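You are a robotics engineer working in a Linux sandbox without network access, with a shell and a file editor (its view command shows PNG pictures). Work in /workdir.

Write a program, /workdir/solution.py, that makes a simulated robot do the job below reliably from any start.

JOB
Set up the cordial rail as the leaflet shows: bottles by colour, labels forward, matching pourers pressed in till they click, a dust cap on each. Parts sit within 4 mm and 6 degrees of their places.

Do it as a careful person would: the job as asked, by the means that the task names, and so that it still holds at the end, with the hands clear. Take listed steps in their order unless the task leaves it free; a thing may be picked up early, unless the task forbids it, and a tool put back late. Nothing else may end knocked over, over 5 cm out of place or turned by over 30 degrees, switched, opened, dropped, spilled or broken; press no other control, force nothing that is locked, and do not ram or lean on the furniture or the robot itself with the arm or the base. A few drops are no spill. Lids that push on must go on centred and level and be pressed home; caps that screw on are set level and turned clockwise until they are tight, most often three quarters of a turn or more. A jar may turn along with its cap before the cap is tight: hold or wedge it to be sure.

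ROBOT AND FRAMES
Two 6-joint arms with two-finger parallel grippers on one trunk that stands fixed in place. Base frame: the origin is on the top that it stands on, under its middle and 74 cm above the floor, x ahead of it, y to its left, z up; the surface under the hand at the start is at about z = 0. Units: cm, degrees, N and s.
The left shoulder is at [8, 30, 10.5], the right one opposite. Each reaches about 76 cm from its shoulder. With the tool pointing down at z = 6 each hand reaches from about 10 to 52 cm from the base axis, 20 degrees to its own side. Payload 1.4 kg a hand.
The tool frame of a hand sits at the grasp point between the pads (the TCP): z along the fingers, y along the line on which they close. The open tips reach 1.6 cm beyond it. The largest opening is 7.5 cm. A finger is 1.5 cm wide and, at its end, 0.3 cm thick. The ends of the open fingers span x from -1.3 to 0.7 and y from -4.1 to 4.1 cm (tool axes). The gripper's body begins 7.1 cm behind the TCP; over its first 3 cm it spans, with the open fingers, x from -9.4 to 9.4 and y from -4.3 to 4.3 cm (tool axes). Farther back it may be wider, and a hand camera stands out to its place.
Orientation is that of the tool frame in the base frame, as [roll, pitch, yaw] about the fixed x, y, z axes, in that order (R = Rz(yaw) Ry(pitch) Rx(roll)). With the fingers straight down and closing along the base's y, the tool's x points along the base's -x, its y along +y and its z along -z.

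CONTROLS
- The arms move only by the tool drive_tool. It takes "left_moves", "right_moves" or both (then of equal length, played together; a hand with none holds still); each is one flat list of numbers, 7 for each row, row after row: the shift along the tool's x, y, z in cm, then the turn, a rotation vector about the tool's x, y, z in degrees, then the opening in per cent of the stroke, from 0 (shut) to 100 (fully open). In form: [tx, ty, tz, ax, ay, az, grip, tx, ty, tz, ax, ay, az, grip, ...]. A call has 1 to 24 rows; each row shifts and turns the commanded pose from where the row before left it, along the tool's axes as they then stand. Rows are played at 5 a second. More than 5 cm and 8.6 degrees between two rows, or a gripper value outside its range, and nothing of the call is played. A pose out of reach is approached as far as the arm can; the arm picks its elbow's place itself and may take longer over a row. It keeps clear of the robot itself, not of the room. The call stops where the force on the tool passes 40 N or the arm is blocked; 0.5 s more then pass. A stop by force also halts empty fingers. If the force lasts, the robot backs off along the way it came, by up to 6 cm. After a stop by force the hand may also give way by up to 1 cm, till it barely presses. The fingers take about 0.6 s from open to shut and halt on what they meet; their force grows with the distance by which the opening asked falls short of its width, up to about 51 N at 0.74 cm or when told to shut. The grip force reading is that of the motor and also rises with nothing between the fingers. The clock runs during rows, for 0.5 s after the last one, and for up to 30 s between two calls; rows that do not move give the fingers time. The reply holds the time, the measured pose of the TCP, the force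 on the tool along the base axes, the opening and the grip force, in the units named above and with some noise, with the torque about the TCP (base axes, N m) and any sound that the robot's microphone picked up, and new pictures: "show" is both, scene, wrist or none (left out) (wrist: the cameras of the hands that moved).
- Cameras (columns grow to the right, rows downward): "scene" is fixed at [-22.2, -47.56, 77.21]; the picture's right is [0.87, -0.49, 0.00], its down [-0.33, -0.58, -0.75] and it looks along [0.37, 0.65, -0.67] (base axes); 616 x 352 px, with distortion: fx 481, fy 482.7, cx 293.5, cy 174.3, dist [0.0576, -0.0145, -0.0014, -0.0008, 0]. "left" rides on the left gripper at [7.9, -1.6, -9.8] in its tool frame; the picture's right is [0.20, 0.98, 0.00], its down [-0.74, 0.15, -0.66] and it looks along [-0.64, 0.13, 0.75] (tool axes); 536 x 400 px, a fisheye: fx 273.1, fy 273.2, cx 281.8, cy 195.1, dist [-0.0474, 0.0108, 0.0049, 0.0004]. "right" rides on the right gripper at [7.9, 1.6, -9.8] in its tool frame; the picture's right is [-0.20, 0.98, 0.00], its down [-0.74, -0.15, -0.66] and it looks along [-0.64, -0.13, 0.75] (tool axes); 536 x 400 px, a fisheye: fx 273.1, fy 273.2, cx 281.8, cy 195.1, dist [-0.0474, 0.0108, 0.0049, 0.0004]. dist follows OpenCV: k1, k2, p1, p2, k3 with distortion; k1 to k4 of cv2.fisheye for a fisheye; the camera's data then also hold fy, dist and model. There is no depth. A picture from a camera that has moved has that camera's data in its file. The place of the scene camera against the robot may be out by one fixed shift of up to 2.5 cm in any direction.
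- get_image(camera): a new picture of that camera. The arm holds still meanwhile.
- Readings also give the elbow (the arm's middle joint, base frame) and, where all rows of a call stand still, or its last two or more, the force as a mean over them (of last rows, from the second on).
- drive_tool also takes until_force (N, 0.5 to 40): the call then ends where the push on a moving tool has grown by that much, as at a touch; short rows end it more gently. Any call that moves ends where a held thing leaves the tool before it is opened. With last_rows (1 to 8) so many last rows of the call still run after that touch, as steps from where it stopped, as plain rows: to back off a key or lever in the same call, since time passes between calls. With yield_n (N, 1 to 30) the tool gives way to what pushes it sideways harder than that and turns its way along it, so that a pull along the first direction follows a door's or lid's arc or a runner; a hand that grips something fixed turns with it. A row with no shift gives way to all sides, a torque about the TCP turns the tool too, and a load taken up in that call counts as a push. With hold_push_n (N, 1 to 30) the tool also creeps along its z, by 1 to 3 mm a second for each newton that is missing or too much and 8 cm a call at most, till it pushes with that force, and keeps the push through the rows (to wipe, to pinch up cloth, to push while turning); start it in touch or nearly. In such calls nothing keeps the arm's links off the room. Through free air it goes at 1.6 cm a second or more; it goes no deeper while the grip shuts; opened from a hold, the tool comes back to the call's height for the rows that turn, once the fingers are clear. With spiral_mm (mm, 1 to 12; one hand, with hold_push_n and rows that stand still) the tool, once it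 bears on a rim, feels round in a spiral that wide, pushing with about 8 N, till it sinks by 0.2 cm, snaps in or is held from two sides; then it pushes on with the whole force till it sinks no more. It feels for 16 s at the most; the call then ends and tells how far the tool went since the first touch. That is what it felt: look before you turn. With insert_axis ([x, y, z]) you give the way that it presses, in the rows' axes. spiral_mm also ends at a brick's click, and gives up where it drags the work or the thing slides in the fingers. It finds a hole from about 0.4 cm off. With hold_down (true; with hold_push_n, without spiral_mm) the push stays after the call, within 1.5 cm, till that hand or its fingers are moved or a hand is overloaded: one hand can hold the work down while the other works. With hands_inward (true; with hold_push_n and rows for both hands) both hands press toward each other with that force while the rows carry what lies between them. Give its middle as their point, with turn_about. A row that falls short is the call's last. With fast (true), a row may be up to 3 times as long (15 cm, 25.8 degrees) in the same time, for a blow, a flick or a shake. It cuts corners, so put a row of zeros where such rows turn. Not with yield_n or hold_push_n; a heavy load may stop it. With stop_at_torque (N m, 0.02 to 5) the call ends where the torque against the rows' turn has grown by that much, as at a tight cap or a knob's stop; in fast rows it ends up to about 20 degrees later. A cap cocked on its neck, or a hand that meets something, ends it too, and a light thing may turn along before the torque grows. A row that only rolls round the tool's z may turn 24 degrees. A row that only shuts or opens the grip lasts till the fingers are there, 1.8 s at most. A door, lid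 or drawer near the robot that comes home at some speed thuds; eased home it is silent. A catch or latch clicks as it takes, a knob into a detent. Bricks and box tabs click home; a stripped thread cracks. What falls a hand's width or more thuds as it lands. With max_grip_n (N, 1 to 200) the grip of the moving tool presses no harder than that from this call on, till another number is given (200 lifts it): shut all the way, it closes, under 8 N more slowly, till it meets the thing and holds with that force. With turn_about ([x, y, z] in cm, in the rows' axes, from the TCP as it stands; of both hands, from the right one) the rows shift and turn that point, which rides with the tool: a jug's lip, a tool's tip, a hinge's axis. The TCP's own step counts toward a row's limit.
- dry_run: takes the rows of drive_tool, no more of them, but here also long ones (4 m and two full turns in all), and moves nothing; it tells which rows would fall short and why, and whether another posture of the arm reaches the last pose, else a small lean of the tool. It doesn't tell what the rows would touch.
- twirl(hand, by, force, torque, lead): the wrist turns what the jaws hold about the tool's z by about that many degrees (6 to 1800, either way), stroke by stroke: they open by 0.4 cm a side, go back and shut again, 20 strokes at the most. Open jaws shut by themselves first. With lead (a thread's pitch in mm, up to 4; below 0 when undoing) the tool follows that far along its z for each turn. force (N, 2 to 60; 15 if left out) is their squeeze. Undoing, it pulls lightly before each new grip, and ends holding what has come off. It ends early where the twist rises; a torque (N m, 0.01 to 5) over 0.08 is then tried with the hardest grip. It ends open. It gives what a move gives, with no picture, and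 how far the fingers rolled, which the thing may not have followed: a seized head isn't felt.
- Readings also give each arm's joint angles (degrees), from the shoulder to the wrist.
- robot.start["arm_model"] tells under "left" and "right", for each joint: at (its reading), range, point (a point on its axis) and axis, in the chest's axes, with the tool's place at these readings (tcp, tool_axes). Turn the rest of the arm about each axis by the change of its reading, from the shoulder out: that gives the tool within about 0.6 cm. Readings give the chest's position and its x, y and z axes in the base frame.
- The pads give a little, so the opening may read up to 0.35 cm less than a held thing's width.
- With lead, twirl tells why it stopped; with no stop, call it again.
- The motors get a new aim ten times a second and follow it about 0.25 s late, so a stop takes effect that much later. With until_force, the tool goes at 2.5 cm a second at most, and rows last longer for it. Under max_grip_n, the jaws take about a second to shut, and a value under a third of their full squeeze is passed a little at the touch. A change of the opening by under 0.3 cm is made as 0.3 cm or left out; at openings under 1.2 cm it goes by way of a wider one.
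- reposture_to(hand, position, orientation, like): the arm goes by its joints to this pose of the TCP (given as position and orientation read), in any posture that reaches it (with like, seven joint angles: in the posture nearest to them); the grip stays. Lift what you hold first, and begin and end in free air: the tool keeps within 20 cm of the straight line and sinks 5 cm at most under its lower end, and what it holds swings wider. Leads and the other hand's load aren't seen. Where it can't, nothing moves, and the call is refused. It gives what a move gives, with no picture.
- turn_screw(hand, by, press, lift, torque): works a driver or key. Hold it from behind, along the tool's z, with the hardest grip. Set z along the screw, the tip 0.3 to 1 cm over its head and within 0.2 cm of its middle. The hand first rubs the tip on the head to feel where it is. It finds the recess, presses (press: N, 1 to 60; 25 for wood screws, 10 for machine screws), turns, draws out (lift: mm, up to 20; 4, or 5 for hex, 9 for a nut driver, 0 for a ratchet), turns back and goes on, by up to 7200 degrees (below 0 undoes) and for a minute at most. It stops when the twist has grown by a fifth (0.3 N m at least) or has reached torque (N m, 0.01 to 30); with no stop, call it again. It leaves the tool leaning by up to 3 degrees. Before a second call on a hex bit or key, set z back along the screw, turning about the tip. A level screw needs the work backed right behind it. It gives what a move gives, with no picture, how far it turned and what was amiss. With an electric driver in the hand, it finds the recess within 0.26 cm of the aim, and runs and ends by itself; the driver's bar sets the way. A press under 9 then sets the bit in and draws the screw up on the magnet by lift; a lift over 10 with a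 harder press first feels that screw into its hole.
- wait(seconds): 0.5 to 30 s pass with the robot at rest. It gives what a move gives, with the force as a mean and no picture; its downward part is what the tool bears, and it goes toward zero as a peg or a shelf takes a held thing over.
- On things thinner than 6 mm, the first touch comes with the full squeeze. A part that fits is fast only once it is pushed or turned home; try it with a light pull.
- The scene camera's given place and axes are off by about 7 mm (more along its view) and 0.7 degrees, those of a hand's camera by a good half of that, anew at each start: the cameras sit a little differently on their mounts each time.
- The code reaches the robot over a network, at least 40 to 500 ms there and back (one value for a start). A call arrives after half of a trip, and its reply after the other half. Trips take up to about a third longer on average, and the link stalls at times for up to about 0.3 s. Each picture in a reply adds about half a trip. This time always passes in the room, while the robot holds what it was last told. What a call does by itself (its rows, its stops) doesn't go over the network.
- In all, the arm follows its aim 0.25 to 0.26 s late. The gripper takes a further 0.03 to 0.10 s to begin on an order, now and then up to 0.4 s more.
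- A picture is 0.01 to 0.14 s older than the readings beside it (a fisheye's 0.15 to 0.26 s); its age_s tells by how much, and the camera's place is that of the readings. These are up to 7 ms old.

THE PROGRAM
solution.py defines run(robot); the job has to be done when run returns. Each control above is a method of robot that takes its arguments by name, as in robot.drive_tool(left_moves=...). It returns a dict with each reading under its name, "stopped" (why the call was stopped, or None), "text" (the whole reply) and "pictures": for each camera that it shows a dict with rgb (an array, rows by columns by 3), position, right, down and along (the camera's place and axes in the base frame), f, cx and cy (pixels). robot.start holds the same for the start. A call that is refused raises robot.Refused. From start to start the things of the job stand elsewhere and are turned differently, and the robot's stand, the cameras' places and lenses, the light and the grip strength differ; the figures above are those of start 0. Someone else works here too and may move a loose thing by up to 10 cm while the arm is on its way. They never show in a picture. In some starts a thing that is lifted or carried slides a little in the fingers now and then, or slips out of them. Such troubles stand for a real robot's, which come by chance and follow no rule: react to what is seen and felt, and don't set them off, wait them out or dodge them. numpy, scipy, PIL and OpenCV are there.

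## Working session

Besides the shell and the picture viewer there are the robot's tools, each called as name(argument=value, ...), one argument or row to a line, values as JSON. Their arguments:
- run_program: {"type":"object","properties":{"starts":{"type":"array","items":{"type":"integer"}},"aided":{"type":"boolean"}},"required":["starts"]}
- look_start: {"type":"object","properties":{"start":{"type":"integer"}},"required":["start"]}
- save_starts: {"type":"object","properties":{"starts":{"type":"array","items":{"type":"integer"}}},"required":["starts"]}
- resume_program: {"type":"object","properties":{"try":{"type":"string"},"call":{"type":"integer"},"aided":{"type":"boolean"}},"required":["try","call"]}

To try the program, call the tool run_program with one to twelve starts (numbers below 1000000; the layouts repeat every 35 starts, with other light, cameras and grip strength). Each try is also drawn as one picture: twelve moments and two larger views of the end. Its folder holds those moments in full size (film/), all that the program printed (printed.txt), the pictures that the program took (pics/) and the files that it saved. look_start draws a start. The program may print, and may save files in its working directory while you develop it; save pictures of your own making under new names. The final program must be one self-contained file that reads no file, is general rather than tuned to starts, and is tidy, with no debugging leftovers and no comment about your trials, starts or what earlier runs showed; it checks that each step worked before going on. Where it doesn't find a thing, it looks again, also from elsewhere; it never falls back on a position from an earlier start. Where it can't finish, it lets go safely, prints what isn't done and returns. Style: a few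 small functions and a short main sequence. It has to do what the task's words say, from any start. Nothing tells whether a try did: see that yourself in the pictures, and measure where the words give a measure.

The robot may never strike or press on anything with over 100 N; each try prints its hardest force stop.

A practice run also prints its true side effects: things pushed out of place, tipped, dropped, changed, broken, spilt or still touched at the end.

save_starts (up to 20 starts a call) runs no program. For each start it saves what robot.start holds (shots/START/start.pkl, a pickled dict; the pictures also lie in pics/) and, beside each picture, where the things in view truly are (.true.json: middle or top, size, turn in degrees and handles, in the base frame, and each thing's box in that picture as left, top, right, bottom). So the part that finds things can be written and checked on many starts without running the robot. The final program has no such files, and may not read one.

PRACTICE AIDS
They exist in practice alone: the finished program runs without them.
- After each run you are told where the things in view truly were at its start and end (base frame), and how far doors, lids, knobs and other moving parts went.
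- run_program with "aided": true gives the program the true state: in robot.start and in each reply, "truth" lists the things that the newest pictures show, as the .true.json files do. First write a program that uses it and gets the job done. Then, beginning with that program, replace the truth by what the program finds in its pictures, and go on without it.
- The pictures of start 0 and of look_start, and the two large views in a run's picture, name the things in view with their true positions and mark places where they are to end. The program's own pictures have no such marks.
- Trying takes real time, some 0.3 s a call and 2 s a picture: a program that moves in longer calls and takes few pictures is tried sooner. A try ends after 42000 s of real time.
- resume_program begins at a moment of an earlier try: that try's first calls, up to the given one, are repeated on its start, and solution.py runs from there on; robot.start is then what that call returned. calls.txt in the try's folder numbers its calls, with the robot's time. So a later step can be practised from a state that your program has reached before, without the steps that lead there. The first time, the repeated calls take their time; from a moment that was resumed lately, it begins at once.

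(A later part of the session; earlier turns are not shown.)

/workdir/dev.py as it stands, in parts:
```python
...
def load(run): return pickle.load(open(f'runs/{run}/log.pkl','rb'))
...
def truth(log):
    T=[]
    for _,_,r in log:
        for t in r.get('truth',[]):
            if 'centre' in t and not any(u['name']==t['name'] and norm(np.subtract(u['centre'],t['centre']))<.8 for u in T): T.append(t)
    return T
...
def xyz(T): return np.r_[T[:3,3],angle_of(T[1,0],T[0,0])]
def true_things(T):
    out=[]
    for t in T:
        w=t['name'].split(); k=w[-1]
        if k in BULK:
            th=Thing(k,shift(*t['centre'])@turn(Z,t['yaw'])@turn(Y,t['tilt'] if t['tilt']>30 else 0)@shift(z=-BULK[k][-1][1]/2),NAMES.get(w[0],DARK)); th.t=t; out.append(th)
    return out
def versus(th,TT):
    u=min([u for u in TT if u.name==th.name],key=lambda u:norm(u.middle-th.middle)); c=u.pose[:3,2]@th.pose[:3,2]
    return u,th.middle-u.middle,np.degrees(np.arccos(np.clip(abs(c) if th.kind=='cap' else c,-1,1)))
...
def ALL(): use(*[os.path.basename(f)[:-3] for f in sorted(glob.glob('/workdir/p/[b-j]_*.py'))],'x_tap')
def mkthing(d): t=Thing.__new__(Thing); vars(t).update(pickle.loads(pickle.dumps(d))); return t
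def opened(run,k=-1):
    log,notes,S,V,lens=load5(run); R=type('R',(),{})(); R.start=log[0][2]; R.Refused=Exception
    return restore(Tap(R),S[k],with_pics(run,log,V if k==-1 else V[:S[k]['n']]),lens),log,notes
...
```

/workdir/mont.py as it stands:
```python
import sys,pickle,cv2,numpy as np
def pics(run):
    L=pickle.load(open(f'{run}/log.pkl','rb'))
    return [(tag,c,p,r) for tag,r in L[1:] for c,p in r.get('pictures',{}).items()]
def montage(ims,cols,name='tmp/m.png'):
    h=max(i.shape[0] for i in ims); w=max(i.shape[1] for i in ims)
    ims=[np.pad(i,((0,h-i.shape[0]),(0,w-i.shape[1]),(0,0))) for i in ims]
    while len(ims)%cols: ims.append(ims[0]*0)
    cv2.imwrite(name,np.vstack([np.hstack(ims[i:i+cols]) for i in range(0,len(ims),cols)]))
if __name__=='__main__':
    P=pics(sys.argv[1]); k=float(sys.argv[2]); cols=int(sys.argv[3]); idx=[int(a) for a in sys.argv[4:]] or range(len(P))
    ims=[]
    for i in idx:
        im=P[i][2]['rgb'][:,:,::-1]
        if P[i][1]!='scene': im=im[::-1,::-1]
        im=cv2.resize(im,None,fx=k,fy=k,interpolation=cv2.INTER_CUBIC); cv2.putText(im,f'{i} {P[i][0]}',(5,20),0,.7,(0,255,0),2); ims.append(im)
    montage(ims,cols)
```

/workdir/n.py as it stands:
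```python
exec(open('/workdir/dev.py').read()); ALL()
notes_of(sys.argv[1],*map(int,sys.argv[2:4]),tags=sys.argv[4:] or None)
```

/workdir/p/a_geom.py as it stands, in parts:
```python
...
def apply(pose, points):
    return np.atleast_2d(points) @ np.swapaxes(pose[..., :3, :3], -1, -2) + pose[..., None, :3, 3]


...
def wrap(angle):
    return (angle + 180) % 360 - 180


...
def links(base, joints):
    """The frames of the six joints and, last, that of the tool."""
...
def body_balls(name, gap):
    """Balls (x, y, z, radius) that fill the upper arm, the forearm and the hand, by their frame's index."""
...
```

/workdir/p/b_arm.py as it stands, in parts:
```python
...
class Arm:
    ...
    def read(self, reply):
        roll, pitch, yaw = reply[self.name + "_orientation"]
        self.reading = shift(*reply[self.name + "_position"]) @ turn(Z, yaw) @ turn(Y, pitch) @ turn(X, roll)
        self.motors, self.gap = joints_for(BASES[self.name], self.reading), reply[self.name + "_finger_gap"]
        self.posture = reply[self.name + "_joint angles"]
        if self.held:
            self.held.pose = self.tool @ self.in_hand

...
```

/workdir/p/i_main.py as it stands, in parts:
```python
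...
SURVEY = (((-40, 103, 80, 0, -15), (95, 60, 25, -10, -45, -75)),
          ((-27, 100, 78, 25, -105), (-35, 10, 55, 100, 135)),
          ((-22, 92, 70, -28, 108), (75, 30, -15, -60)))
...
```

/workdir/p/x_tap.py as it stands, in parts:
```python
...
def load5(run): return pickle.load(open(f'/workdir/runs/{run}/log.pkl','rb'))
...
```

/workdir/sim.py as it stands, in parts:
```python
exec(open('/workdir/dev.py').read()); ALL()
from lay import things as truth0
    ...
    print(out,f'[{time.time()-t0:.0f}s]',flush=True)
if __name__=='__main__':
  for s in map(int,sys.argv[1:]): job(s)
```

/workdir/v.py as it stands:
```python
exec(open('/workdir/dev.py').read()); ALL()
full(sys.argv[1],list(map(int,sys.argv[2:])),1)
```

run_program(
  starts=[10,12,13,14,15,16,17,18,19,20,21,22],
  aided=true,
)

```text
start 10: the program ran to its end; ended at 171 s after 73 calls; force stops 0; side effects: none; picture: runs/019_start10/film.png
truly, at the start (base frame, cm): cherry cordial bottle middle [47.0, 12.6, 8.3], turned -49.0 degrees; black dust cap middle [32.1, -55.6, 3.4], turned 82.0 degrees; lemon cordial bottle middle [25.0, -10.2, 8.3], turned 99.0 degrees; black dust cap middle [15.7, -65.6, 2.6], turned 37.0 degrees; mint cordial bottle middle [32.3, 10.5, 8.3], turned 59.0 degrees; black dust cap middle [24.7, -45.0, 2.6], turned 58.0 degrees; violet cordial bottle middle [45.2, -4.8, 8.3], turned -109.0 degrees; black dust cap middle [21.3, -65.1, 2.6], turned 119.0 degrees; red pourer middle [36.5, -53.0, 4.8], turned -90.0 degrees; yellow pourer middle [47.9, -55.9, 1.5], turned 71.0 degrees; green pourer middle [36.7, -65.3, 1.5], turned -18.0 degrees; purple pourer middle [47.1, -61.8, 1.5], turned 59.0 degrees; pourer holder middle [34.0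, -56.0, 1.5], turned -90.0 degrees; scrap tray middle [35.0, 71.0, 1.3], turned -90.0 degrees
truly, at the end (base frame, cm): cherry cordial bottle middle [47.0, 12.6, 8.3], turned -49.0 degrees; black dust cap middle [32.1, -55.6, 3.4], turned 82.0 degrees; lemon cordial bottle middle [25.0, -10.2, 8.3], turned 99.0 degrees; black dust cap middle [15.7, -65.6, 2.6], turned 37.0 degrees; mint cordial bottle middle [32.3, 10.5, 8.3], turned 59.0 degrees; black dust cap middle [24.7, -45.0, 2.6], turned 58.0 degrees; violet cordial bottle middle [45.2, -4.8, 8.3], turned -109.0 degrees; black dust cap middle [21.3, -65.1, 2.6], turned 119.0 degrees; red pourer middle [36.5, -53.0, 4.8], turned -90.0 degrees; yellow pourer middle [47.9, -55.9, 1.5], turned 71.0 degrees; green pourer middle [36.7, -65.3, 1.5], turned -18.0 degrees; purple pourer middle [47.1, -61.8, 1.5], turned 59.0 degrees
12

start 12: the program ran to its end; ended at 146 s after 72 calls; force stops 0; side effects: none; picture: runs/019_start12/film.png
truly, at the start (base frame, cm): cherry cordial bottle middle [34.3, 32.2, 8.3], turned 75.0 degrees; black dust cap middle [22.3, -26.8, 3.4], turned -88.0 degrees; lemon cordial bottle middle [19.7, 18.4, 8.3], turned -105.0 degrees; black dust cap middle [22.5, -32.8, 3.4], turned -88.0 degrees; mint cordial bottle middle [34.1, 41.7, 8.3], turned -125.0 degrees; black dust cap middle [19.6, -20.2, 0.9], turned -176.0 degrees; violet cordial bottle middle [35.8, 21.8, 8.3], turned -103.0 degrees; black dust cap middle [19.4, -43.9, 2.6], turned -64.0 degrees; red pourer middle [27.5, -21.7, 1.5], turned -162.0 degrees; yellow pourer middle [39.9, -25.4, 1.5], turned -63.0 degrees; green pourer middle [34.1, -46.1, 1.5], turned -166.0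 degrees; purple pourer middle [45.3, -46.6, 1.5], turned 121.0 degrees; pourer holder middle [25.9, -29.7, 1.5], turned -88.0 degrees; leaflet middle [58.5, -14.6, 13.3], turned -87.0 degrees
truly, at the end (base frame, cm): cherry cordial bottle middle [34.3, 32.2, 8.3], turned 75.0 degrees; black dust cap middle [22.3, -26.8, 3.4], turned -88.0 degrees; lemon cordial bottle middle [19.7, 18.4, 8.3], turned -105.0 degrees; black dust cap middle [22.5, -32.8, 3.4], turned -88.0 degrees; mint cordial bottle middle [34.1, 41.7, 8.3], turned -125.0 degrees; black dust cap middle [19.6, -20.2, 0.9], turned -176.0 degrees; violet cordial bottle middle [35.8, 21.8, 8.3], turned -103.0 degrees; black dust cap middle [19.4, -43.9, 2.6], turned -64.0 degrees; red pourer middle [27.5, -21.7, 1.5], turned -162.0 degrees; yellow pourer middle [39.9, -25.4, 1.5], turned -63.0 degrees; green pourer middle [34.1, -46.1, 1.5], turned -166.0 degrees; purple pourer middle [45.3, -46.6, 1.5], turned 121.0 degrees
12

start 13: the program ran to its end; ended at 146 s after 72 calls; force stops 0; side effects: none; picture: runs/019_start13/film.png
truly, at the start (base frame, cm): cherry cordial bottle middle [34.3, 33.5, 8.3], turned -87.0 degrees; black dust cap middle [29.8, -30.4, 3.4], turned -156.0 degrees; lemon cordial bottle middle [24.1, 10.3, 8.3], turned 83.0 degrees; black dust cap middle [30.5, -39.0, 3.4], turned -90.0 degrees; mint cordial bottle middle [18.6, 36.2, 8.3], turned -46.0 degrees; black dust cap middle [25.1, -16.6, 2.6], turned -11.0 degrees; violet cordial bottle middle [38.7, 18.4, 8.3], turned -133.0 degrees; black dust cap middle [25.5, -39.0, 3.4], turned -90.0 degrees; red pourer middle [36.1, -27.7, 1.5], turned -79.0 degrees; yellow pourer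 middle [44.7, -27.9, 1.5], turned -52.0 degrees; green pourer middle [36.5, -39.0, 4.8], turned -90.0 degrees; purple pourer middle [49.9, -33.6, 1.5], turned 132.0 degrees; pourer holder middle [34.0, -36.0, 1.5], turned -90.0 degrees; leaflet middle [59.6, 6.6, 13.3], turned -92.0 degrees
truly, at the end (base frame, cm): cherry cordial bottle middle [34.3, 33.5, 8.3], turned -87.0 degrees; black dust cap middle [29.8, -30.4, 3.4], turned -156.0 degrees; lemon cordial bottle middle [24.1, 10.3, 8.3], turned 83.0 degrees; black dust cap middle [30.5, -39.0, 3.4], turned -90.0 degrees; mint cordial bottle middle [18.6, 36.2, 8.3], turned -46.0 degrees; black dust cap middle [25.1, -16.6, 2.6], turned -11.0 degrees; violet cordial bottle middle [38.7, 18.4, 8.3], turned -133.0 degrees; black dust cap middle [25.5, -39.0, 3.4], turned -90.0 degrees; red pourer middle [36.1, -27.7, 1.5], turned -79.0 degrees; yellow pourer middle [44.7, -27.9, 1.5], turned -52.0 degrees; green pourer middle [36.5, -39.0, 4.8], turned -90.0 degrees; purple pourer middle [49.9, -33.6, 1.5], turned 132.0 degrees
12

start 14: the program ran to its end; ended at 174 s after 72 calls; force stops 0; side effects: none; picture: runs/019_start14/film.png
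truly, at the start (base frame, cm): cherry cordial bottle middle [77.1, 36.1, 8.3], turned 110.0 degrees; black dust cap middle [26.9, -3.0, 0.9], turned 141.0 degrees; lemon cordial bottle middle [57.3, 40.3, 8.3], turned -102.0 degrees; black dust cap middle [19.9, -13.1, 3.4], turned -125.0 degrees; mint cordial bottle middle [69.9, 44.3, 8.3], turned -35.0 degrees; black dust cap middle [29.1, 14.1, 2.6], turned 81.0 degrees; violet cordial bottle middle [73.6, 25.7, 8.3], turned 74.0 degrees; black dust cap middle [16.2, -12.1, 3.4], turned -108.0 degrees; red pourer middle [30.6, -6.4, 1.5], turned 121.0 degrees; yellow pourer middle [32.8, -14.8, 4.8], turned -125.0 degrees; green pourer middle [17.9, -19.1, 1.5], turned 93.0 degrees; purple pourer middle [33.4, -23.8, 1.5], turned 39.0 degrees; pourer holder middle [24.5, -12.6, 1.5], turned -125.0 degrees; leaflet middle [61.1, -3.3, 13.3], turned -127.0 degrees
truly, at the end (base frame, cm): cherry cordial bottle middle [77.1, 36.1, 8.3], turned 110.0 degrees; black dust cap middle [26.9, -3.0, 0.9], turned 141.0 degrees; lemon cordial bottle middle [57.3, 40.3, 8.3], turned -102.0 degrees; black dust cap middle [19.9, -13.1, 3.4], turned -125.0 degrees; mint cordial bottle middle [69.9, 44.3, 8.3], turned -35.0 degrees; black dust cap middle [29.1, 14.1, 2.6], turned 81.0 degrees; violet cordial bottle middle [73.6, 25.7, 8.3], turned 74.0 degrees; black dust cap middle [16.2, -12.1, 3.4], turned -108.0 degrees; red pourer middle [30.6, -6.4, 1.5], turned 121.0 degrees; yellow pourer middle [32.8, -14.8, 4.8], turned -125.0 degrees; green pourer middle [17.9, -19.1, 1.5], turned 93.0 degrees; purple pourer middle [33.4, -23.8, 1.5], turned 39.0 degrees
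12

start 15: the program ran to its end; ended at 148 s after 72 calls; force stops 0; side effects: none; picture: runs/019_start15/film.png
truly, at the start (base frame, cm): cherry cordial bottle middle [70.6, 45.0, 8.3], turned -16.0 degrees; black dust cap middle [20.8, 7.0, 2.6], turned -37.0 degrees; lemon cordial bottle middle [47.6, 32.2, 8.3], turned 92.0 degrees; black dust cap middle [13.6, -9.4, 3.4], turned -153.0 degrees; mint cordial bottle middle [52.8, 42.1, 8.3], turned 97.0 degrees; black dust cap middle [26.0, 9.3, 2.6], turned -139.0 degrees; violet cordial bottle middle [61.4, 17.1, 8.3], turned 109.0 degrees; black dust cap middle [16.2, -6.2, 3.4], turned 155.0 degrees; red pourer middle [31.0, -1.6, 1.5], turned 120.0 degrees; yellow pourer middle [29.1, -18.8, 1.5], turned -138.0 degrees; green pourer middle [16.4, -14.8, 4.8], turned -153.0 degrees; purple pourer middle [18.9, -19.7, 4.8], turned -153.0 degrees; pourer holder middle [17.9, -11.2, 1.5], turned -153.0 degrees; leaflet middle [64.9, -3.8, 13.3], turned -134.0 degrees
truly, at the end (base frame, cm): cherry cordial bottle middle [70.6, 45.0, 8.3], turned -16.0 degrees; black dust cap middle [20.8, 7.0, 2.6], turned -37.0 degrees; lemon cordial bottle middle [47.6, 32.2, 8.3], turned 92.0 degrees; black dust cap middle [13.6, -9.4, 3.4], turned -153.0 degrees; mint cordial bottle middle [52.8, 42.1, 8.3], turned 97.0 degrees; black dust cap middle [26.0, 9.3, 2.6], turned -139.0 degrees; violet cordial bottle middle [61.4, 17.1, 8.3], turned 109.0 degrees; black dust cap middle [16.2, -6.2, 3.4], turned 155.0 degrees; red pourer middle [31.0, -1.6, 1.5], turned 120.0 degrees; yellow pourer middle [29.1, -18.8, 1.5], turned -138.0 degrees; green pourer middle [16.4, -14.8, 4.8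], turned -153.0 degrees; purple pourer middle [18.9, -19.7, 4.8], turned -153.0 degrees
12

start 16: the program ran to its end; ended at 149 s after 72 calls; force stops 0; side effects: none; picture: runs/019_start16/film.png
truly, at the start (base frame, cm): cherry cordial bottle middle [56.1, 33.7, 8.3], turned -135.0 degrees; black dust cap middle [17.1, 10.4, 2.6], turned 97.0 degrees; lemon cordial bottle middle [46.0, 31.7, 8.3], turned 172.0 degrees; black dust cap middle [17.0, -1.8, 3.4], turned 69.0 degrees; mint cordial bottle middle [45.3, 55.3, 8.3], turned 48.0 degrees; black dust cap middle [19.3, 7.0, 0.9], turned 133.0 degrees; violet cordial bottle middle [67.1, 26.3, 8.3], turned 69.0 degrees; black dust cap middle [12.5, -20.3, 2.6], turned 148.0 degrees; red pourer middle [28.7, -3.1, 1.5], turned -95.0 degrees; yellow pourer middle [32.7, -14.9, 1.5], turned 12.0 degrees; green pourer middle [17.5, -9.2, 4.8], turned -136.0 degrees; purple pourer middle [20.5, -20.1, 1.5], turned 149.0 degrees; pourer holder middle [17.9, -5.3, 1.5], turned -136.0 degrees; leaflet middle [68.9, 2.8, 13.3], turned -134.0 degrees
truly, at the end (base frame, cm): cherry cordial bottle middle [56.1, 33.7, 8.3], turned -135.0 degrees; black dust cap middle [17.1, 10.4, 2.6], turned 97.0 degrees; lemon cordial bottle middle [46.0, 31.7, 8.3], turned 172.0 degrees; black dust cap middle [17.0, -1.8, 3.4], turned 69.0 degrees; black dust cap middle [19.3, 7.0, 0.9], turned 133.0 degrees; violet cordial bottle middle [67.1, 26.3, 8.3], turned 69.0 degrees; black dust cap middle [12.5, -20.3, 2.6], turned 148.0 degrees; red pourer middle [28.7, -3.1, 1.5], turned -95.0 degrees; yellow pourer middle [32.7, -14.9, 1.5], turned 12.0 degrees; green pourer middle [17.5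, -9.2, 4.8], turned -136.0 degrees; purple pourer middle [20.5, -20.1, 1.5], turned 149.0 degrees
12

start 17: the program ran to its end; ended at 158 s after 72 calls; force stops 0; side effects: none; picture: runs/019_start17/film.png
truly, at the start (base frame, cm): cherry cordial bottle middle [51.3, 41.7, 8.3], turned -90.0 degrees; black dust cap middle [27.8, -14.9, 2.6], turned -74.0 degrees; lemon cordial bottle middle [41.1, 20.5, 8.3], turned 9.0 degrees; black dust cap middle [31.4, -43.5, 3.4], turned -92.0 degrees; mint cordial bottle middle [28.2, 36.2, 8.3], turned -172.0 degrees; black dust cap middle [26.7, -28.2, 2.6], turned -171.0 degrees; violet cordial bottle middle [51.1, 32.5, 8.3], turned 172.0 degrees; black dust cap middle [26.4, -43.2, 3.4], turned -92.0 degrees; red pourer middle [40.3, -31.2, 1.5], turned -122.0 degrees; yellow pourer middle [49.4, -29.5, 1.5], turned 156.0 degrees; green pourer middle [37.4, -43.7, 4.8], turned -92.0 degrees; purple pourer middle [51.4, -36.8, 1.5], turned -94.0 degrees; pourer holder middle [35.1, -40.6, 1.5], turned -92.0 degrees; leaflet middle [62.2, 3.3, 13.3], turned -93.0 degrees
truly, at the end (base frame, cm): cherry cordial bottle middle [51.3, 41.7, 8.3], turned -90.0 degrees; black dust cap middle [27.8, -14.9, 2.6], turned -74.0 degrees; lemon cordial bottle middle [41.1, 20.5, 8.3], turned 9.0 degrees; black dust cap middle [31.4, -43.5, 3.4], turned -92.0 degrees; mint cordial bottle middle [28.2, 36.2, 8.3], turned -172.0 degrees; black dust cap middle [26.7, -28.2, 2.6], turned -171.0 degrees; violet cordial bottle middle [51.1, 32.5, 8.3], turned 172.0 degrees; black dust cap middle [26.4, -43.2, 3.4], turned -92.0 degrees; red pourer middle [40.3, -31.2, 1.5], turned -122.0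 degrees; yellow pourer middle [49.4, -29.5, 1.5], turned 156.0 degrees; green pourer middle [37.4, -43.7, 4.8], turned -92.0 degrees; purple pourer middle [51.4, -36.8, 1.5], turned -94.0 degrees
12

start 18: the program ran to its end; ended at 158 s after 72 calls; force stops 0; side effects: none; picture: runs/019_start18/film.png
truly, at the start (base frame, cm): cherry cordial bottle middle [40.2, 39.9, 8.3], turned -6.0 degrees; black dust cap middle [20.0, -24.5, 2.6], turned -93.0 degrees; lemon cordial bottle middle [15.5, 15.4, 8.3], turned -34.0 degrees; black dust cap middle [29.0, -34.2, 3.4], turned 26.0 degrees; mint cordial bottle middle [30.4, 19.8, 8.3], turned 24.0 degrees; violet cordial bottle middle [45.0, 22.2, 8.3], turned 156.0 degrees; black dust cap middle [26.4, -38.3, 3.4], turned -94.0 degrees; red pourer middle [37.8, -33.0, 4.8], turned -94.0 degrees; yellow pourer middle [43.3, -33.3, 4.8], turned -94.0 degrees; green pourer middle [37.4, -38.9, 4.8], turned -94.0 degrees; purple pourer middle [39.1, -48.4, 1.5], turned -154.0 degrees; pourer holder middle [35.1, -35.8, 1.5], turned -94.0 degrees; leaflet middle [62.9, -3.1, 13.3], turned -89.0 degrees
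truly, at the end (base frame, cm): cherry cordial bottle middle [40.2, 39.9, 8.3], turned -6.0 degrees; black dust cap middle [20.0, -24.5, 2.6], turned -93.0 degrees; lemon cordial bottle middle [15.5, 15.4, 8.3], turned -34.0 degrees; black dust cap middle [29.0, -34.2, 3.4], turned 26.0 degrees; mint cordial bottle middle [30.4, 19.8, 8.3], turned 24.0 degrees; black dust cap middle [16.2, -16.1, 2.6], turned 4.0 degrees; violet cordial bottle middle [45.0, 22.2, 8.3], turned 156.0 degrees; black dust cap middle [26.4, -38.3, 3.4], turned -94.0 degrees; red pourer middle [37.8, -33.0, 4.8], turned -94.0 degrees; yellow pourer middle [43.3, -33.3, 4.8], turned -94.0 degrees; green pourer middle [37.4, -38.9, 4.8], turned -94.0 degrees; purple pourer middle [39.1, -48.4, 1.5], turned -154.0 degrees
12

start 19: the program ran to its end; ended at 158 s after 72 calls; force stops 0; side effects: none; picture: runs/019_start19/film.png
truly, at the start (base frame, cm): cherry cordial bottle middle [35.8, 47.9, 8.3], turned -87.0 degrees; black dust cap middle [17.7, 14.3, 2.6], turned 48.0 degrees; lemon cordial bottle middle [13.9, 44.6, 8.3], turned 120.0 degrees; black dust cap middle [18.5, -18.0, 3.4], turned -90.0 degrees; mint cordial bottle middle [12.1, 61.2, 8.3], turned -5.0 degrees; black dust cap middle [14.0, -10.4, 3.4], turned 7.0 degrees; violet cordial bottle middle [35.7, 28.3, 8.3], turned 123.0 degrees; black dust cap middle [13.5, -18.0, 3.4], turned -90.0 degrees; red pourer middle [24.1, 1.1, 2.0], turned 39.0 degrees; yellow pourer middle [31.4, 3.1, 1.5], turned 107.0 degrees; green pourer middle [24.5, -17.9, 4.8], turned -90.0 degrees; purple pourer middle [35.0, -17.7, 1.5], turned -111.0 degrees; leaflet middle [53.0, 27.4, 13.3], turned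 -86.0 degrees; pourer holder middle [22.0, -14.9, 1.5], turned -90.0 degrees
truly, at the end (base frame, cm): cherry cordial bottle middle [35.8, 47.9, 8.3], turned -87.0 degrees; black dust cap middle [17.7, 14.3, 2.6], turned 48.0 degrees; lemon cordial bottle middle [13.9, 44.6, 8.3], turned 120.0 degrees; black dust cap middle [18.5, -18.0, 3.4], turned -90.0 degrees; mint cordial bottle middle [12.1, 61.2, 8.3], turned -5.0 degrees; black dust cap middle [14.0, -10.4, 3.4], turned 7.0 degrees; violet cordial bottle middle [35.7, 28.3, 8.3], turned 123.0 degrees; black dust cap middle [13.5, -18.0, 3.4], turned -90.0 degrees; red pourer middle [24.1, 1.1, 2.0], turned 39.0 degrees; yellow pourer middle [31.4, 3.1, 1.5], turned 107.0 degrees; green pourer middle [24.5, -17.9, 4.8], turned -90.0 degrees; purple pourer middle [35.0, -17.7, 1.5], turned -111.0 degrees
12

start 20: the program ran to its end; ended at 167 s after 73 calls; force stops 0; side effects: none; picture: runs/019_start20/film.png
truly, at the start (base frame, cm): cherry cordial bottle middle [36.6, 52.8, 8.3], turned 128.0 degrees; black dust cap middle [25.7, -3.1, 2.6], turned 179.0 degrees; lemon cordial bottle middle [31.7, 36.4, 8.3], turned -109.0 degrees; black dust cap middle [26.0, -28.1, 2.6], turned 94.0 degrees; mint cordial bottle middle [27.5, 52.0, 8.3], turned -168.0 degrees; black dust cap middle [28.6, 1.2, 2.6], turned -178.0 degrees; violet cordial bottle middle [45.4, 26.3, 8.3], turned 101.0 degrees; black dust cap middle [25.5, -19.0, 3.4], turned -90.0 degrees; red pourer middle [36.5, -13.0, 4.8], turned -90.0 degrees; yellow pourer middle [49.3, -16.6, 1.5], turned 178.0 degrees; green pourer middle [34.3, -24.0, 1.5], turned 140.0 degrees; purple pourer middle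 [43.3, -28.4, 1.5], turned -46.0 degrees; pourer holder middle [34.0, -16.0, 1.5], turned -90.0 degrees; leaflet middle [61.5, 15.3, 13.3], turned -86.0 degrees
truly, at the end (base frame, cm): black dust cap middle [25.7, -3.1, 2.6], turned 179.0 degrees; lemon cordial bottle middle [31.7, 36.4, 8.3], turned -109.0 degrees; black dust cap middle [26.0, -28.1, 2.6], turned 94.0 degrees; mint cordial bottle middle [27.5, 52.0, 8.3], turned -168.0 degrees; black dust cap middle [28.6, 1.2, 2.6], turned -178.0 degrees; violet cordial bottle middle [45.4, 26.3, 8.3], turned 101.0 degrees; black dust cap middle [25.5, -19.0, 3.4], turned -90.0 degrees; red pourer middle [36.5, -13.0, 4.8], turned -90.0 degrees; yellow pourer middle [49.3, -16.6, 1.5], turned 178.0 degrees; green pourer middle [34.3, -24.0, 1.5], turned 140.0 degrees; purple pourer middle [43.3, -28.4, 1.5], turned -46.0 degrees
12

start 21: the program ran to its end; ended at 150 s after 72 calls; force stops 0; side effects: none; picture: runs/019_start21/film.png
truly, at the start (base frame, cm): cherry cordial bottle middle [68.0, 40.9, 8.3], turned 38.0 degrees; black dust cap middle [19.0, -5.7, 3.4], turned -88.0 degrees; lemon cordial bottle middle [49.7, 42.5, 8.3], turned 72.0 degrees; black dust cap middle [11.5, -13.2, 2.6], turned 5.0 degrees; mint cordial bottle middle [66.1, 51.1, 8.3], turned 89.0 degrees; black dust cap middle [18.7, 1.6, 3.4], turned 58.0 degrees; violet cordial bottle middle [60.0, 26.4, 8.3], turned 4.0 degrees; black dust cap middle [6.0, 8.1, 2.6], turned -14.0 degrees; red pourer middle [27.8, -2.6, 1.5], turned 120.0 degrees; yellow pourer middle [33.5, -15.1, 1.5], turned 5.0 degrees; green pourer middle [17.0, -14.7, 1.5], turned 125.0 degrees; purple pourer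 middle [26.9, -21.7, 1.5], turned -13.0 degrees; pourer holder middle [19.8, -7.1, 1.5], turned -135.0 degrees; leaflet middle [67.9, 0.7, 13.3], turned -129.0 degrees
truly, at the end (base frame, cm): cherry cordial bottle middle [68.0, 40.9, 8.3], turned 38.0 degrees; black dust cap middle [19.0, -5.7, 3.4], turned -88.0 degrees; lemon cordial bottle middle [49.7, 42.5, 8.3], turned 72.0 degrees; black dust cap middle [11.5, -13.2, 2.6], turned 5.0 degrees; mint cordial bottle middle [66.1, 51.1, 8.3], turned 89.0 degrees; black dust cap middle [18.7, 1.6, 3.4], turned 58.0 degrees; violet cordial bottle middle [60.0, 26.4, 8.3], turned 4.0 degrees; black dust cap middle [6.0, 8.1, 2.6], turned -14.0 degrees; red pourer middle [27.8, -2.6, 1.5], turned 120.0 degrees; yellow pourer middle [33.5, -15.1, 1.5], turned 5.0 degrees; green pourer middle [17.0, -14.7, 1.5], turned 125.0 degrees; purple pourer middle [26.9, -21.7, 1.5], turned -13.0 degrees
12

start 22: the program ran to its end; ended at 151 s after 73 calls; force stops 0; side effects: none; picture: runs/019_start22/film.png
truly, at the start (base frame, cm): cherry cordial bottle middle [54.4, 23.1, 8.3], turned -36.0 degrees; black dust cap middle [40.4, -39.4, 3.4], turned 96.0 degrees; lemon cordial bottle middle [20.9, 18.3, 8.3], turned -149.0 degrees; black dust cap middle [28.4, -34.4, 2.6], turned 19.0 degrees; mint cordial bottle middle [41.6, 33.5, 8.3], turned 134.0 degrees; black dust cap middle [17.7, -12.4, 2.6], turned -107.0 degrees; violet cordial bottle middle [25.1, 10.3, 8.3], turned -94.0 degrees; black dust cap middle [35.4, -45.3, 3.4], turned -74.0 degrees; red pourer middle [37.7, -26.6, 1.5], turned -170.0 degrees; yellow pourer middle [44.2, -25.0, 1.5], turned 64.0 degrees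; green pourer middle [46.0, -42.2, 4.8], turned -74.0 degrees; pourer holder middle [42.7, -40.0, 1.5], turned -74.0 degrees; leaflet middle [60.0, -6.2, 13.3], turned -94.0 degrees
truly, at the end (base frame, cm): cherry cordial bottle middle [54.4, 23.1, 8.3], turned -36.0 degrees; black dust cap middle [40.4, -39.4, 3.4], turned 96.0 degrees; lemon cordial bottle middle [20.9, 18.3, 8.3], turned -149.0 degrees; black dust cap middle [28.4, -34.4, 2.6], turned 19.0 degrees; mint cordial bottle middle [41.6, 33.5, 8.3], turned 134.0 degrees; black dust cap middle [17.7, -12.4, 2.6], turned -107.0 degrees; violet cordial bottle middle [25.1, 10.3, 8.3], turned -94.0 degrees; black dust cap middle [35.4, -45.3, 3.4], turned -74.0 degrees; red pourer middle [37.7, -26.6, 1.5], turned -170.0 degrees; yellow pourer middle [44.2, -25.0, 1.5], turned 64.0 degrees; green pourer middle [46.0, -42.2, 4.8], turned -74.0 degrees; purple pourer middle [51.2, -40.6, 4.8], turned -74.0 degrees
12
```

run_program(
  starts=[23,33,30],
  aided=true,
)

```text
start 23: the program ran to its end; ended at 150 s after 73 calls; force stops 0; side effects: none; picture: runs/020_start23/film.png
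truly, at the start (base frame, cm): cherry cordial bottle middle [28.5, 0.3, 8.3], turned -108.0 degrees; black dust cap middle [45.5, -43.4, 2.6], turned -41.0 degrees; lemon cordial bottle middle [13.2, -15.8, 8.3], turned 80.0 degrees; black dust cap middle [32.3, -57.5, 3.4], turned 50.0 degrees; mint cordial bottle middle [24.1, 8.2, 8.3], turned -84.0 degrees; black dust cap middle [13.3, -38.8, 2.6], turned 136.0 degrees; violet cordial bottle middle [45.8, -13.7, 8.3], turned 77.0 degrees; black dust cap middle [15.0, -64.7, 2.6], turned 168.0 degrees; red pourer middle [36.5, -53.0, 4.8], turned -90.0 degrees; yellow pourer middle [47.2, -53.6, 1.5], turned 72.0 degrees; green pourer middle [36.5, -59.0, 4.8], turned -90.0 degrees; purple pourer middle [38.8, -69.1, 1.5], turned -5.0 degrees; pourer holder middle [34.0, -56.0, 1.5], turned -90.0 degrees; scrap tray middle [35.0, 71.0, 1.3], turned -90.0 degrees
truly, at the end (base frame, cm): cherry cordial bottle middle [28.5, 0.3, 8.3], turned -108.0 degrees; black dust cap middle [45.5, -43.4, 2.6], turned -41.0 degrees; lemon cordial bottle middle [13.2, -15.8, 8.3], turned 80.0 degrees; black dust cap middle [32.3, -57.5, 3.4], turned 50.0 degrees; mint cordial bottle middle [24.1, 8.2, 8.3], turned -84.0 degrees; black dust cap middle [13.3, -38.8, 2.6], turned 136.0 degrees; violet cordial bottle middle [45.8, -13.7, 8.3], turned 77.0 degrees; black dust cap middle [15.0, -64.7, 2.6], turned 168.0 degrees; red pourer middle [36.5, -53.0, 4.8], turned -90.0 degrees; yellow pourer middle [47.2, -53.6, 1.5], turned 72.0 degrees; green pourer middle [36.5, -59.0, 4.8], turned -90.0 degrees; purple pourer middle [38.8, -69.1, 1.5], turned -5.0 degrees
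12

start 33: the program ran to its end; ended at 159 s after 72 calls; force stops 0; side effects: none; picture: runs/020_start33/film.png
truly, at the start (base frame, cm): cherry cordial bottle middle [17.7, 5.2, 8.3], turned 23.0 degrees; black dust cap middle [5.6, -49.3, 3.4], turned -79.0 degrees; lemon cordial bottle middle [-13.2, -8.0, 8.3], turned -153.0 degrees; black dust cap middle [0.7, -68.6, 2.6], turned -34.0 degrees; mint cordial bottle middle [-3.8, 9.8, 8.3], turned -60.0 degrees; black dust cap middle [-0.3, -49.4, 3.4], turned -73.0 degrees; violet cordial bottle middle [20.9, -4.7, 8.3], turned -156.0 degrees; black dust cap middle [4.0, -55.7, 3.4], turned -2.0 degrees; red pourer middle [11.5, -48.2, 4.8], turned -79.0 degrees; yellow pourer middle [24.4, -49.1, 1.5], turned -180.0 degrees; green pourer middle [12.6, -54.1, 4.8], turned -79.0 degrees; purple pourer middle [18.3, -67.5, 1.5], turned -61.0 degrees; leaflet middle [42.5, -16.1, 13.3], turned -91.0 degrees; pourer holder middle [9.6, -51.6, 1.5], turned -79.0 degrees
truly, at the end (base frame, cm): cherry cordial bottle middle [17.7, 5.2, 8.3], turned 23.0 degrees; lemon cordial bottle middle [-13.2, -8.0, 8.3], turned -153.0 degrees; black dust cap middle [0.7, -68.6, 2.6], turned -34.0 degrees; mint cordial bottle middle [-3.8, 9.8, 8.3], turned -60.0 degrees; black dust cap middle [-0.3, -49.4, 3.4], turned -73.0 degrees; violet cordial bottle middle [20.9, -4.7, 8.3], turned -156.0 degrees; black dust cap middle [4.0, -55.7, 3.4], turned -2.0 degrees; purple pourer middle [18.3, -67.5, 1.5], turned -61.0 degrees
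12

start 30: the program ran to its end; ended at 147 s after 72 calls; force stops 0; side effects: none; picture: runs/020_start30/film.png
truly, at the start (base frame, cm): cherry cordial bottle middle [22.0, 63.3, 8.3], turned -51.0 degrees; black dust cap middle [19.5, 0.1, 3.4], turned 10.0 degrees; lemon cordial bottle middle [16.7, 40.3, 8.3], turned 58.0 degrees; black dust cap middle [16.0, -17.7, 2.6], turned -120.0 degrees; mint cordial bottle middle [0.7, 54.0, 8.3], turned -22.0 degrees; black dust cap middle [7.3, 8.2, 2.6], turned -39.0 degrees; violet cordial bottle middle [25.0, 54.5, 8.3], turned -5.0 degrees; black dust cap middle [14.7, -7.3, 3.4], turned -90.0 degrees; red pourer middle [25.7, -1.4, 4.8], turned -90.0 degrees; yellow pourer middle [40.6, -7.1, 1.5], turned 38.0 degrees; green pourer middle [22.4, -18.6, 1.5], turned -6.0 degrees; purple pourer middle [40.9, -13.3, 1.5], turned 45.0 degrees; leaflet middle [47.0, 35.8, 13.3], turned -89.0 degrees; pourer holder middle [23.2, -4.4, 1.5], turned -90.0 degrees
truly, at the end (base frame, cm): cherry cordial bottle middle [22.0, 63.3, 8.3], turned -51.0 degrees; black dust cap middle [19.5, 0.1, 3.4], turned 10.0 degrees; lemon cordial bottle middle [16.7, 40.3, 8.3], turned 58.0 degrees; black dust cap middle [16.0, -17.7, 2.6], turned -120.0 degrees; mint cordial bottle middle [0.7, 54.0, 8.3], turned -22.0 degrees; black dust cap middle [7.3, 8.2, 2.6], turned -39.0 degrees; violet cordial bottle middle [25.0, 54.5, 8.3], turned -5.0 degrees; black dust cap middle [14.7, -7.3, 3.4], turned -90.0 degrees; red pourer middle [25.7, -1.4, 4.8], turned -90.0 degrees; yellow pourer middle [40.6, -7.1, 1.5], turned 38.0 degrees; green pourer middle [22.4, -18.6, 1.5], turned -6.0 degrees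; purple pourer middle [40.9, -13.3, 1.5], turned 45.0 degrees
12
```

```bash
cd /workdir && cat > st.py <<'E'
exec(open('/workdir/dev.py').read()); ALL()
def report(run,things,fix,T):
    TT=true_things(T); s=f'{run} n={len(things)}/{len(TT)} rail {xyz(fix[0].pose)[[0,1,3]].round(1)}{"" if fix[0].tags==(0,1,2,3) else fix[0].tags}'; E=[]
    for th in things:
        u,e,an=versus(th,TT); E.append(norm(e))
        ye=wrap(xyz(th.pose)[3]-u.t['yaw']+90) if th.kind=='bottle' else 0
        if norm(e)>.7 or an>8 or abs(ye)>15: s+=f' | {th.name} {e.round(1)} {an:.0f} y{ye:.0f}'
    for f,n,off in((fix[1],'pourer holder',0),(fix[2],'leaflet',9.65)):
        t=[t for t in T if t['name']==n]
        if t:
            e=apply(f.pose,(off,0,0))[0,:2]-t[0]['centre'][:2]; a=wrap(xyz(f.pose)[3]-t[0]['yaw']-90)
            if norm(e)>(.7 if not off else 2) or abs(a)>2: s+=f' | {n} {e.round(1)} {a:.0f}'
    print(s,f'med {np.median(E):.2f}',flush=True)
if __name__=='__main__':
  for f in sorted(glob.glob(f'runs/{sys.argv[1]}*/log.pkl')):
    run=f.split('/')[1]; log,notes,S,V,lens=load5(run)
    if S[0]['fix']: report(run,[mkthing(d) for d in S[0]['things']],[mkthing(d) for d in S[0]['fix']],truth(log[:S[0]['call']+1]))
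E
python3 st.py 019; python3 st.py 020; cat tmp/sim1.txt
```

```text
019_start10 n=12/12 rail [ 36.8 -24.1   0.4] | red bottle [-0.1  0.7 -0.2] 0 y136 | yellow bottle [ 0.2  0.8 -0.1] 0 y1 | green bottle [ 0.1  0.6 -0. ] 0 y22 | purple bottle [ 0.2  0.9 -0.3] 0 y-98 | red pourer [ 0.4  1.1 -0. ] 0 y0 | yellow pourer [ 0.3  1.1 -0.1] 1 y0 | green pourer [ 0.6  1.1 -0.2] 2 y0 | purple pourer [ 0.6  1.  -0.3] 17 y0 | cap [ 0.5  0.8 -0. ] 0 y0 | cap [ 0.6  1.  -0.1] 0 y0 | cap [0.4 0.8 0.1] 0 y0 | cap [ 0.8  0.6 -0.4] 0 y0 | pourer holder [0.6 0.9] 1 med 1.04
019_start12 n=12/12 rail [35.8 -4.7 -0.2] | red bottle [ 0.1  0.1 -0.1] 0 y19 | purple bottle [ 0.   0.1 -0.1] 0 y39 | cap [-0.4  0.1  0.2] 90 y0 med 0.25
019_start13 n=12/12 rail [36.2 -4.8 -0.2] | green bottle [0.2 0.  0.2] 0 y31 | purple bottle [-0.  0.  0.] 0 y-99 | red pourer [-0.1 -0.  -0.2] 90 y0 med 0.19
019_start14 n=12/12 rail [ 43.4  13.5 -45.1] | red bottle [-0.2  0.  -0.3] 0 y-20 | yellow bottle [-1.  -0.1  0.1] 0 y-169 | green bottle [ 0.  -0.1 -0.3] 0 y47 | purple bottle [-0.2 -0.  -0.2] 0 y15 | cap [ 0.   0.4 -0.1] 88 y0 med 0.37
019_start15 n=12/12 rail [ 43.2  13.4 -44.8] | purple bottle [-0.3  0.2 -0.2] 0 y-17 med 0.28
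019_start16 n=12/12 rail [ 43.2  13.3 -44.6] | red bottle [-0.3 -0.  -0.3] 0 y-140 | green bottle [-0.2 -0.1 -0.2] 0 y47 | purple bottle [-0.4  0.  -0.3] 0 y30 | cap [-0.1 -0.1  0. ] 87 y0 med 0.19
019_start17 n=12/12 rail [35.9 -4.7 -0. ] | red bottle [-0.3  0.  -0.2] 0 y100 | yellow bottle [-0.5  0.2 -0.1] 0 y78 | green bottle [ 0.  0. -0.] 0 y-108 med 0.32
019_start18 n=12/12 rail [36.3 -4.7 -0.3] | red bottle [ 0.   0.2 -0.1] 0 y17 | green bottle [-0.1  0.2  0. ] 0 y69 | purple bottle [ 0.   0.1 -0.2] 0 y48 | pourer holder [-1.1  0.1] 1 med 0.33
019_start19 n=12/12 rail [26.4 19.8 -0.4] | green bottle [ 0.3  0.1 -0.2] 0 y123 | purple bottle [ 0.1 -0.1 -0.2] 0 y-84 | red pourer [-0.  -0.  -0.1] 93 y0 med 0.31
019_start20 n=12/12 rail [36.2 14.9  0. ] | red bottle [ 0.  -0.2 -0. ] 0 y-29 | green bottle [-0.  -0.1  0.1] 0 y-64 med 0.16
019_start21 n=12/12 rail [ 43.2  13.4 -44.9] | yellow bottle [-0.1 -0.  -0.1] 0 y25 | purple bottle [-0.1  0.1 -0.3] 0 y89 med 0.29
019_start22 n=12/12 rail [36.3 -4.7 -0.1] | red bottle [-0.4 -0.  -0. ] 0 y130 | yellow bottle [-0.   0.   0.2] 0 y157 | green bottle [-0.1 -0.   0.1] 0 y-46 | purple bottle [ 0.  -0.   0.1] 0 y-56 | pourer holder [-0.5  0.2] -2 med 0.18
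020_start23 n=12/12 rail [ 36.2 -25.2  -0. ] | red bottle [-0.1 -0.4  0. ] 0 y-66 | pourer holder [-0.7  0.4] -2 med 0.33
020_start30 n=12/12 rail [26.2 25.   0.1] | red bottle [ 0.  -0.1  0.1] 0 y97 | green bottle [-0.   0.1  0.4] 0 y-147 | purple bottle [ 0.1  0.1 -0. ] 0 y153 med 0.28
020_start33 n=12/12 rail [ 15.8 -24.9   0.2] | green bottle [-0.3 -0.1 -0.2] 0 y-43 | purple bottle [ 0. -0.  0.] 0 y-115 med 0.20
5:  b0L90':17~ b0L30:13> p0L-50':12> c1L70':8 [114s]
7:  p1R90':7 c0R-10:8> [348s]
8:  p1R70'':7 [50s]
9:  b2L40:7~ b1L30:9> c0R-90':21(keep@0:-1.0,keep@2:-0.2)> [79s]
```

```bash
cd /workdir && cat tmp/sim1.txt; cat > tmp/a.py <<'E'
exec(open('/workdir/dev.py').read()); ALL()
import collections
D=collections.defaultdict(list)
for run in ['017_start2','017_start7','017_start4']:
    log,notes,S,V,lens=load5(run)
    for c,tag,d,vi,a in notes:
        if tag in('refit','held'): D[tag,d['kind'],d['pose'][2,3]>10].append((a[0][-1],a[1]))
    print(set(str(l[2].get('heard')) for l in log), set(str(l[2].get('stopped')) for l in log))
    T=[l[2]['truth'] for l in log if l[2].get('truth')]; last={}
    for t in T:
        for u in t: last[u['name']]=u
    print([(u['centre'],u['yaw']) for n,u in last.items() if 'bottle' in n])
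for k,v in D.items(): print(k,len(v),np.percentile(v,(0,10,50),0).T.ravel())
B,log,notes=opened('017_start2',0); a=B.arms[0]
for p,sw in SURVEY:
    fr=links(a.base,np.array([0,*p],float)); b=body_balls('left',7.5)[6]; P=apply(fr[6],b[:,:3]); print((P[:,2]-b[:,3]).min(),(norm(P[:,:2]-a.base[:2],axis=1)+b[:,3]).max())
print(json.load(open('shots/2/pics/000_scene.true.json')).keys()); print(str(json.load(open('shots/2/pics/000_scene.true.json')))[:900])
E
python3 tmp/a.py
```

```text
5:  b0L90':17~ b0L30:13> p0L-50':12> c1L70':8 [114s]
7:  p1R90':7 c0R-10:8> [348s]
8:  p1R70'':7 [50s]
9:  b2L40:7~ b1L30:9> c0R-90':21(keep@0:-1.0,keep@2:-0.2)> [79s]
12:  b0L30:6~ p3R-50:10> ROUTE3X c3L100:7 [137s]
13:  b2R70:8~ p1R100':9(unreach,holder@0:-0.1) p0R-80:12> p3R-70:11> ROUTE4X [68s]
16:  b2L30:8~ c0L40:7 [50s]
{'None', 'snap'} {'None'}
[([35.9, 17.8, 8.8], -89.0), ([36.2, 9.1, 8.8], -89.0), ([36.2, 0.8, 8.8], -159.0), ([36.1, -7.7, 8.8], -90.0)]
{'None', 'snap'} {'None'}
[([31.2, 12.8, 8.8], -112.0), ([31.1, 4.2, 8.8], -9.0), ([31.1, -4.2, 8.8], -89.0), ([31.2, -12.8, 8.8], 13.0)]
{'None'} {'None', 'stopped in row 8 (right hand): the held thing left the tool; the commanded pose is now the measured one'}
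[([39.7, 37.5, 8.3], 5.0), ([11.1, 14.2, 8.3], 52.0), ([26.7, 43.2, 8.3], 85.0), ([39.2, 19.1, 8.3], 33.0)]
('refit', 'bottle', np.False_) 58 [0.65 0.73 0.84 0.25 0.32 0.58]
('held', 'bottle', np.False_) 38 [0.56 0.68 0.77 0.13 0.2  0.28]
('refit', 'rail', np.False_) 30 [0.47 0.59 0.74 0.   0.   0.17]
('refit', 'pourer', np.False_) 16 [0.33 0.51 0.68 0.26 0.32 0.62]
('held', 'pourer', np.False_) 10 [0.   0.   0.7  0.   0.   0.65]
('held', 'pourer', np.True_) 24 [0.57 0.63 0.74 0.55 0.58 0.64]
('refit', 'pourer', np.True_) 51 [0.66 0.73 0.79 0.5  0.57 0.6 ]
('refit', 'cap', np.False_) 6 [0.91 0.92 0.93 0.68 0.72 0.78]
('held', 'cap', np.False_) 5 [0.59 0.59 0.61 0.63 0.64 0.67]
('held', 'cap', np.True_) 21 [0.64 0.83 0.88 0.48 0.52 0.54]
24.024859759676175 19.973758643516557
27.04589520669599 29.092316859514774
31.463695622566327 33.20904457971341
dict_keys(['time_s', 'things'])
{'time_s': 0.0, 'things': [{'name': 'cherry cordial bottle', 'centre': [47.6, 41.9, 8.3], 'size': [5.2, 5.2, 16.5], 'yaw': 17.0, 'tilt': 0, 'foot_top_z': [0.0, 16.5], 'box': [126, 219, 170, 274]}, {'name': 'black dust cap', 'centre': [23.9, -22.4, 3.4], 'size': [1.8, 1.8, 5.2], 'yaw': -92.0, 'tilt': 0, 'foot_top_z': [0.8, 6.0], 'box': [413, 125, 425, 143]}, {'name': 'lemon cordial bottle', 'centre': [22.6, 11.3, 8.3], 'size': [5.2, 5.2, 16.5], 'yaw': -112.0, 'tilt': 0, 'foot_top_z': [0.0, 16.5], 'box': [342, 188, 358, 236]}, {'name': 'black dust cap', 'centre': [43.7, -36.0, 2.6], 'size': [1.8, 1.8, 5.2], 'yaw': 9.0, 'tilt': 0, 'foot_top_z': [0.0, 5.2], 'box': [378, 64, 388, 82]}, {'name': 'mint cordial bottle', 'centre': [19.7, 35.7, 8.3], 'size': [5.2, 5.2, 16.5], 'yaw': -81.0, 'tilt': 0, 'foot_top_z': [0.0, 16.5], 'box': [259, 292, 290, 343]}, {'name': 'black dust cap', 'centre': [20.
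```

```bash
cd /workdir && python3 n.py 017_start2 0 9999 held | grep -E "\[0\.\]" | cut -c1-200;  python3 n.py 017_start7 0 9999 held | grep -E "pourer" | cut -c1-200 | head -12
```

```text
404 held yellow pourer v92 [0.] 0.0 | true [36.1, -16.7, 5.1] t87 y-32 err [-0.3   0.11  0.1 ] tilt 88.6
407 held yellow pourer v93 [0.] 0.0 | true [39.6, -45.3, 5.5] t88 y-38 err [-0.31 -0.01 -0.23] tilt 89.6
414 held yellow pourer v94 [0.] 0.0 | true [39.8, -45.4, 2.7] t89 y-41 err [-0.37  0.   -0.31] tilt 90.1
420 held yellow pourer v96 [0.] 0.0 | true [39.8, -45.4, 1.5] t89 y-40 err [-0.37  0.02 -0.18] tilt 90.1
301 held red pourer v68 [0.84] 0.7362055 | true [30.0, -21.1, 5.4] t90 y90 err [-0.17 -0.22  0.41] tilt 89.2
305 held red pourer v69 [0.79] 0.74112123 | true [30.7, 13.0, 23.9] t0 y155 err [ 0.33 -0.22  0.15] tilt 1.3
311 held red pourer v70 [0.81] 0.76868427 | true [30.6, 12.9, 21.7] t1 y155 err [ 0.33 -0.08  0.09] tilt 2.2
321 held red pourer v72 [0.78] 0.6621957 | true [30.9, 12.9, 19.9] t1 y156 err [ 0.29 -0.06  0.18] tilt 1.1
381 held yellow pourer v84 [0.81] 0.6250613 | true [36.8, -20.8, 5.3] t90 y65 err [-0.22 -0.07  0.15] tilt 90.9
```

```bash
cd /workdir && python3 v.py 017_start2 90 91 92 93 96 98
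```

```text
(no output)
```

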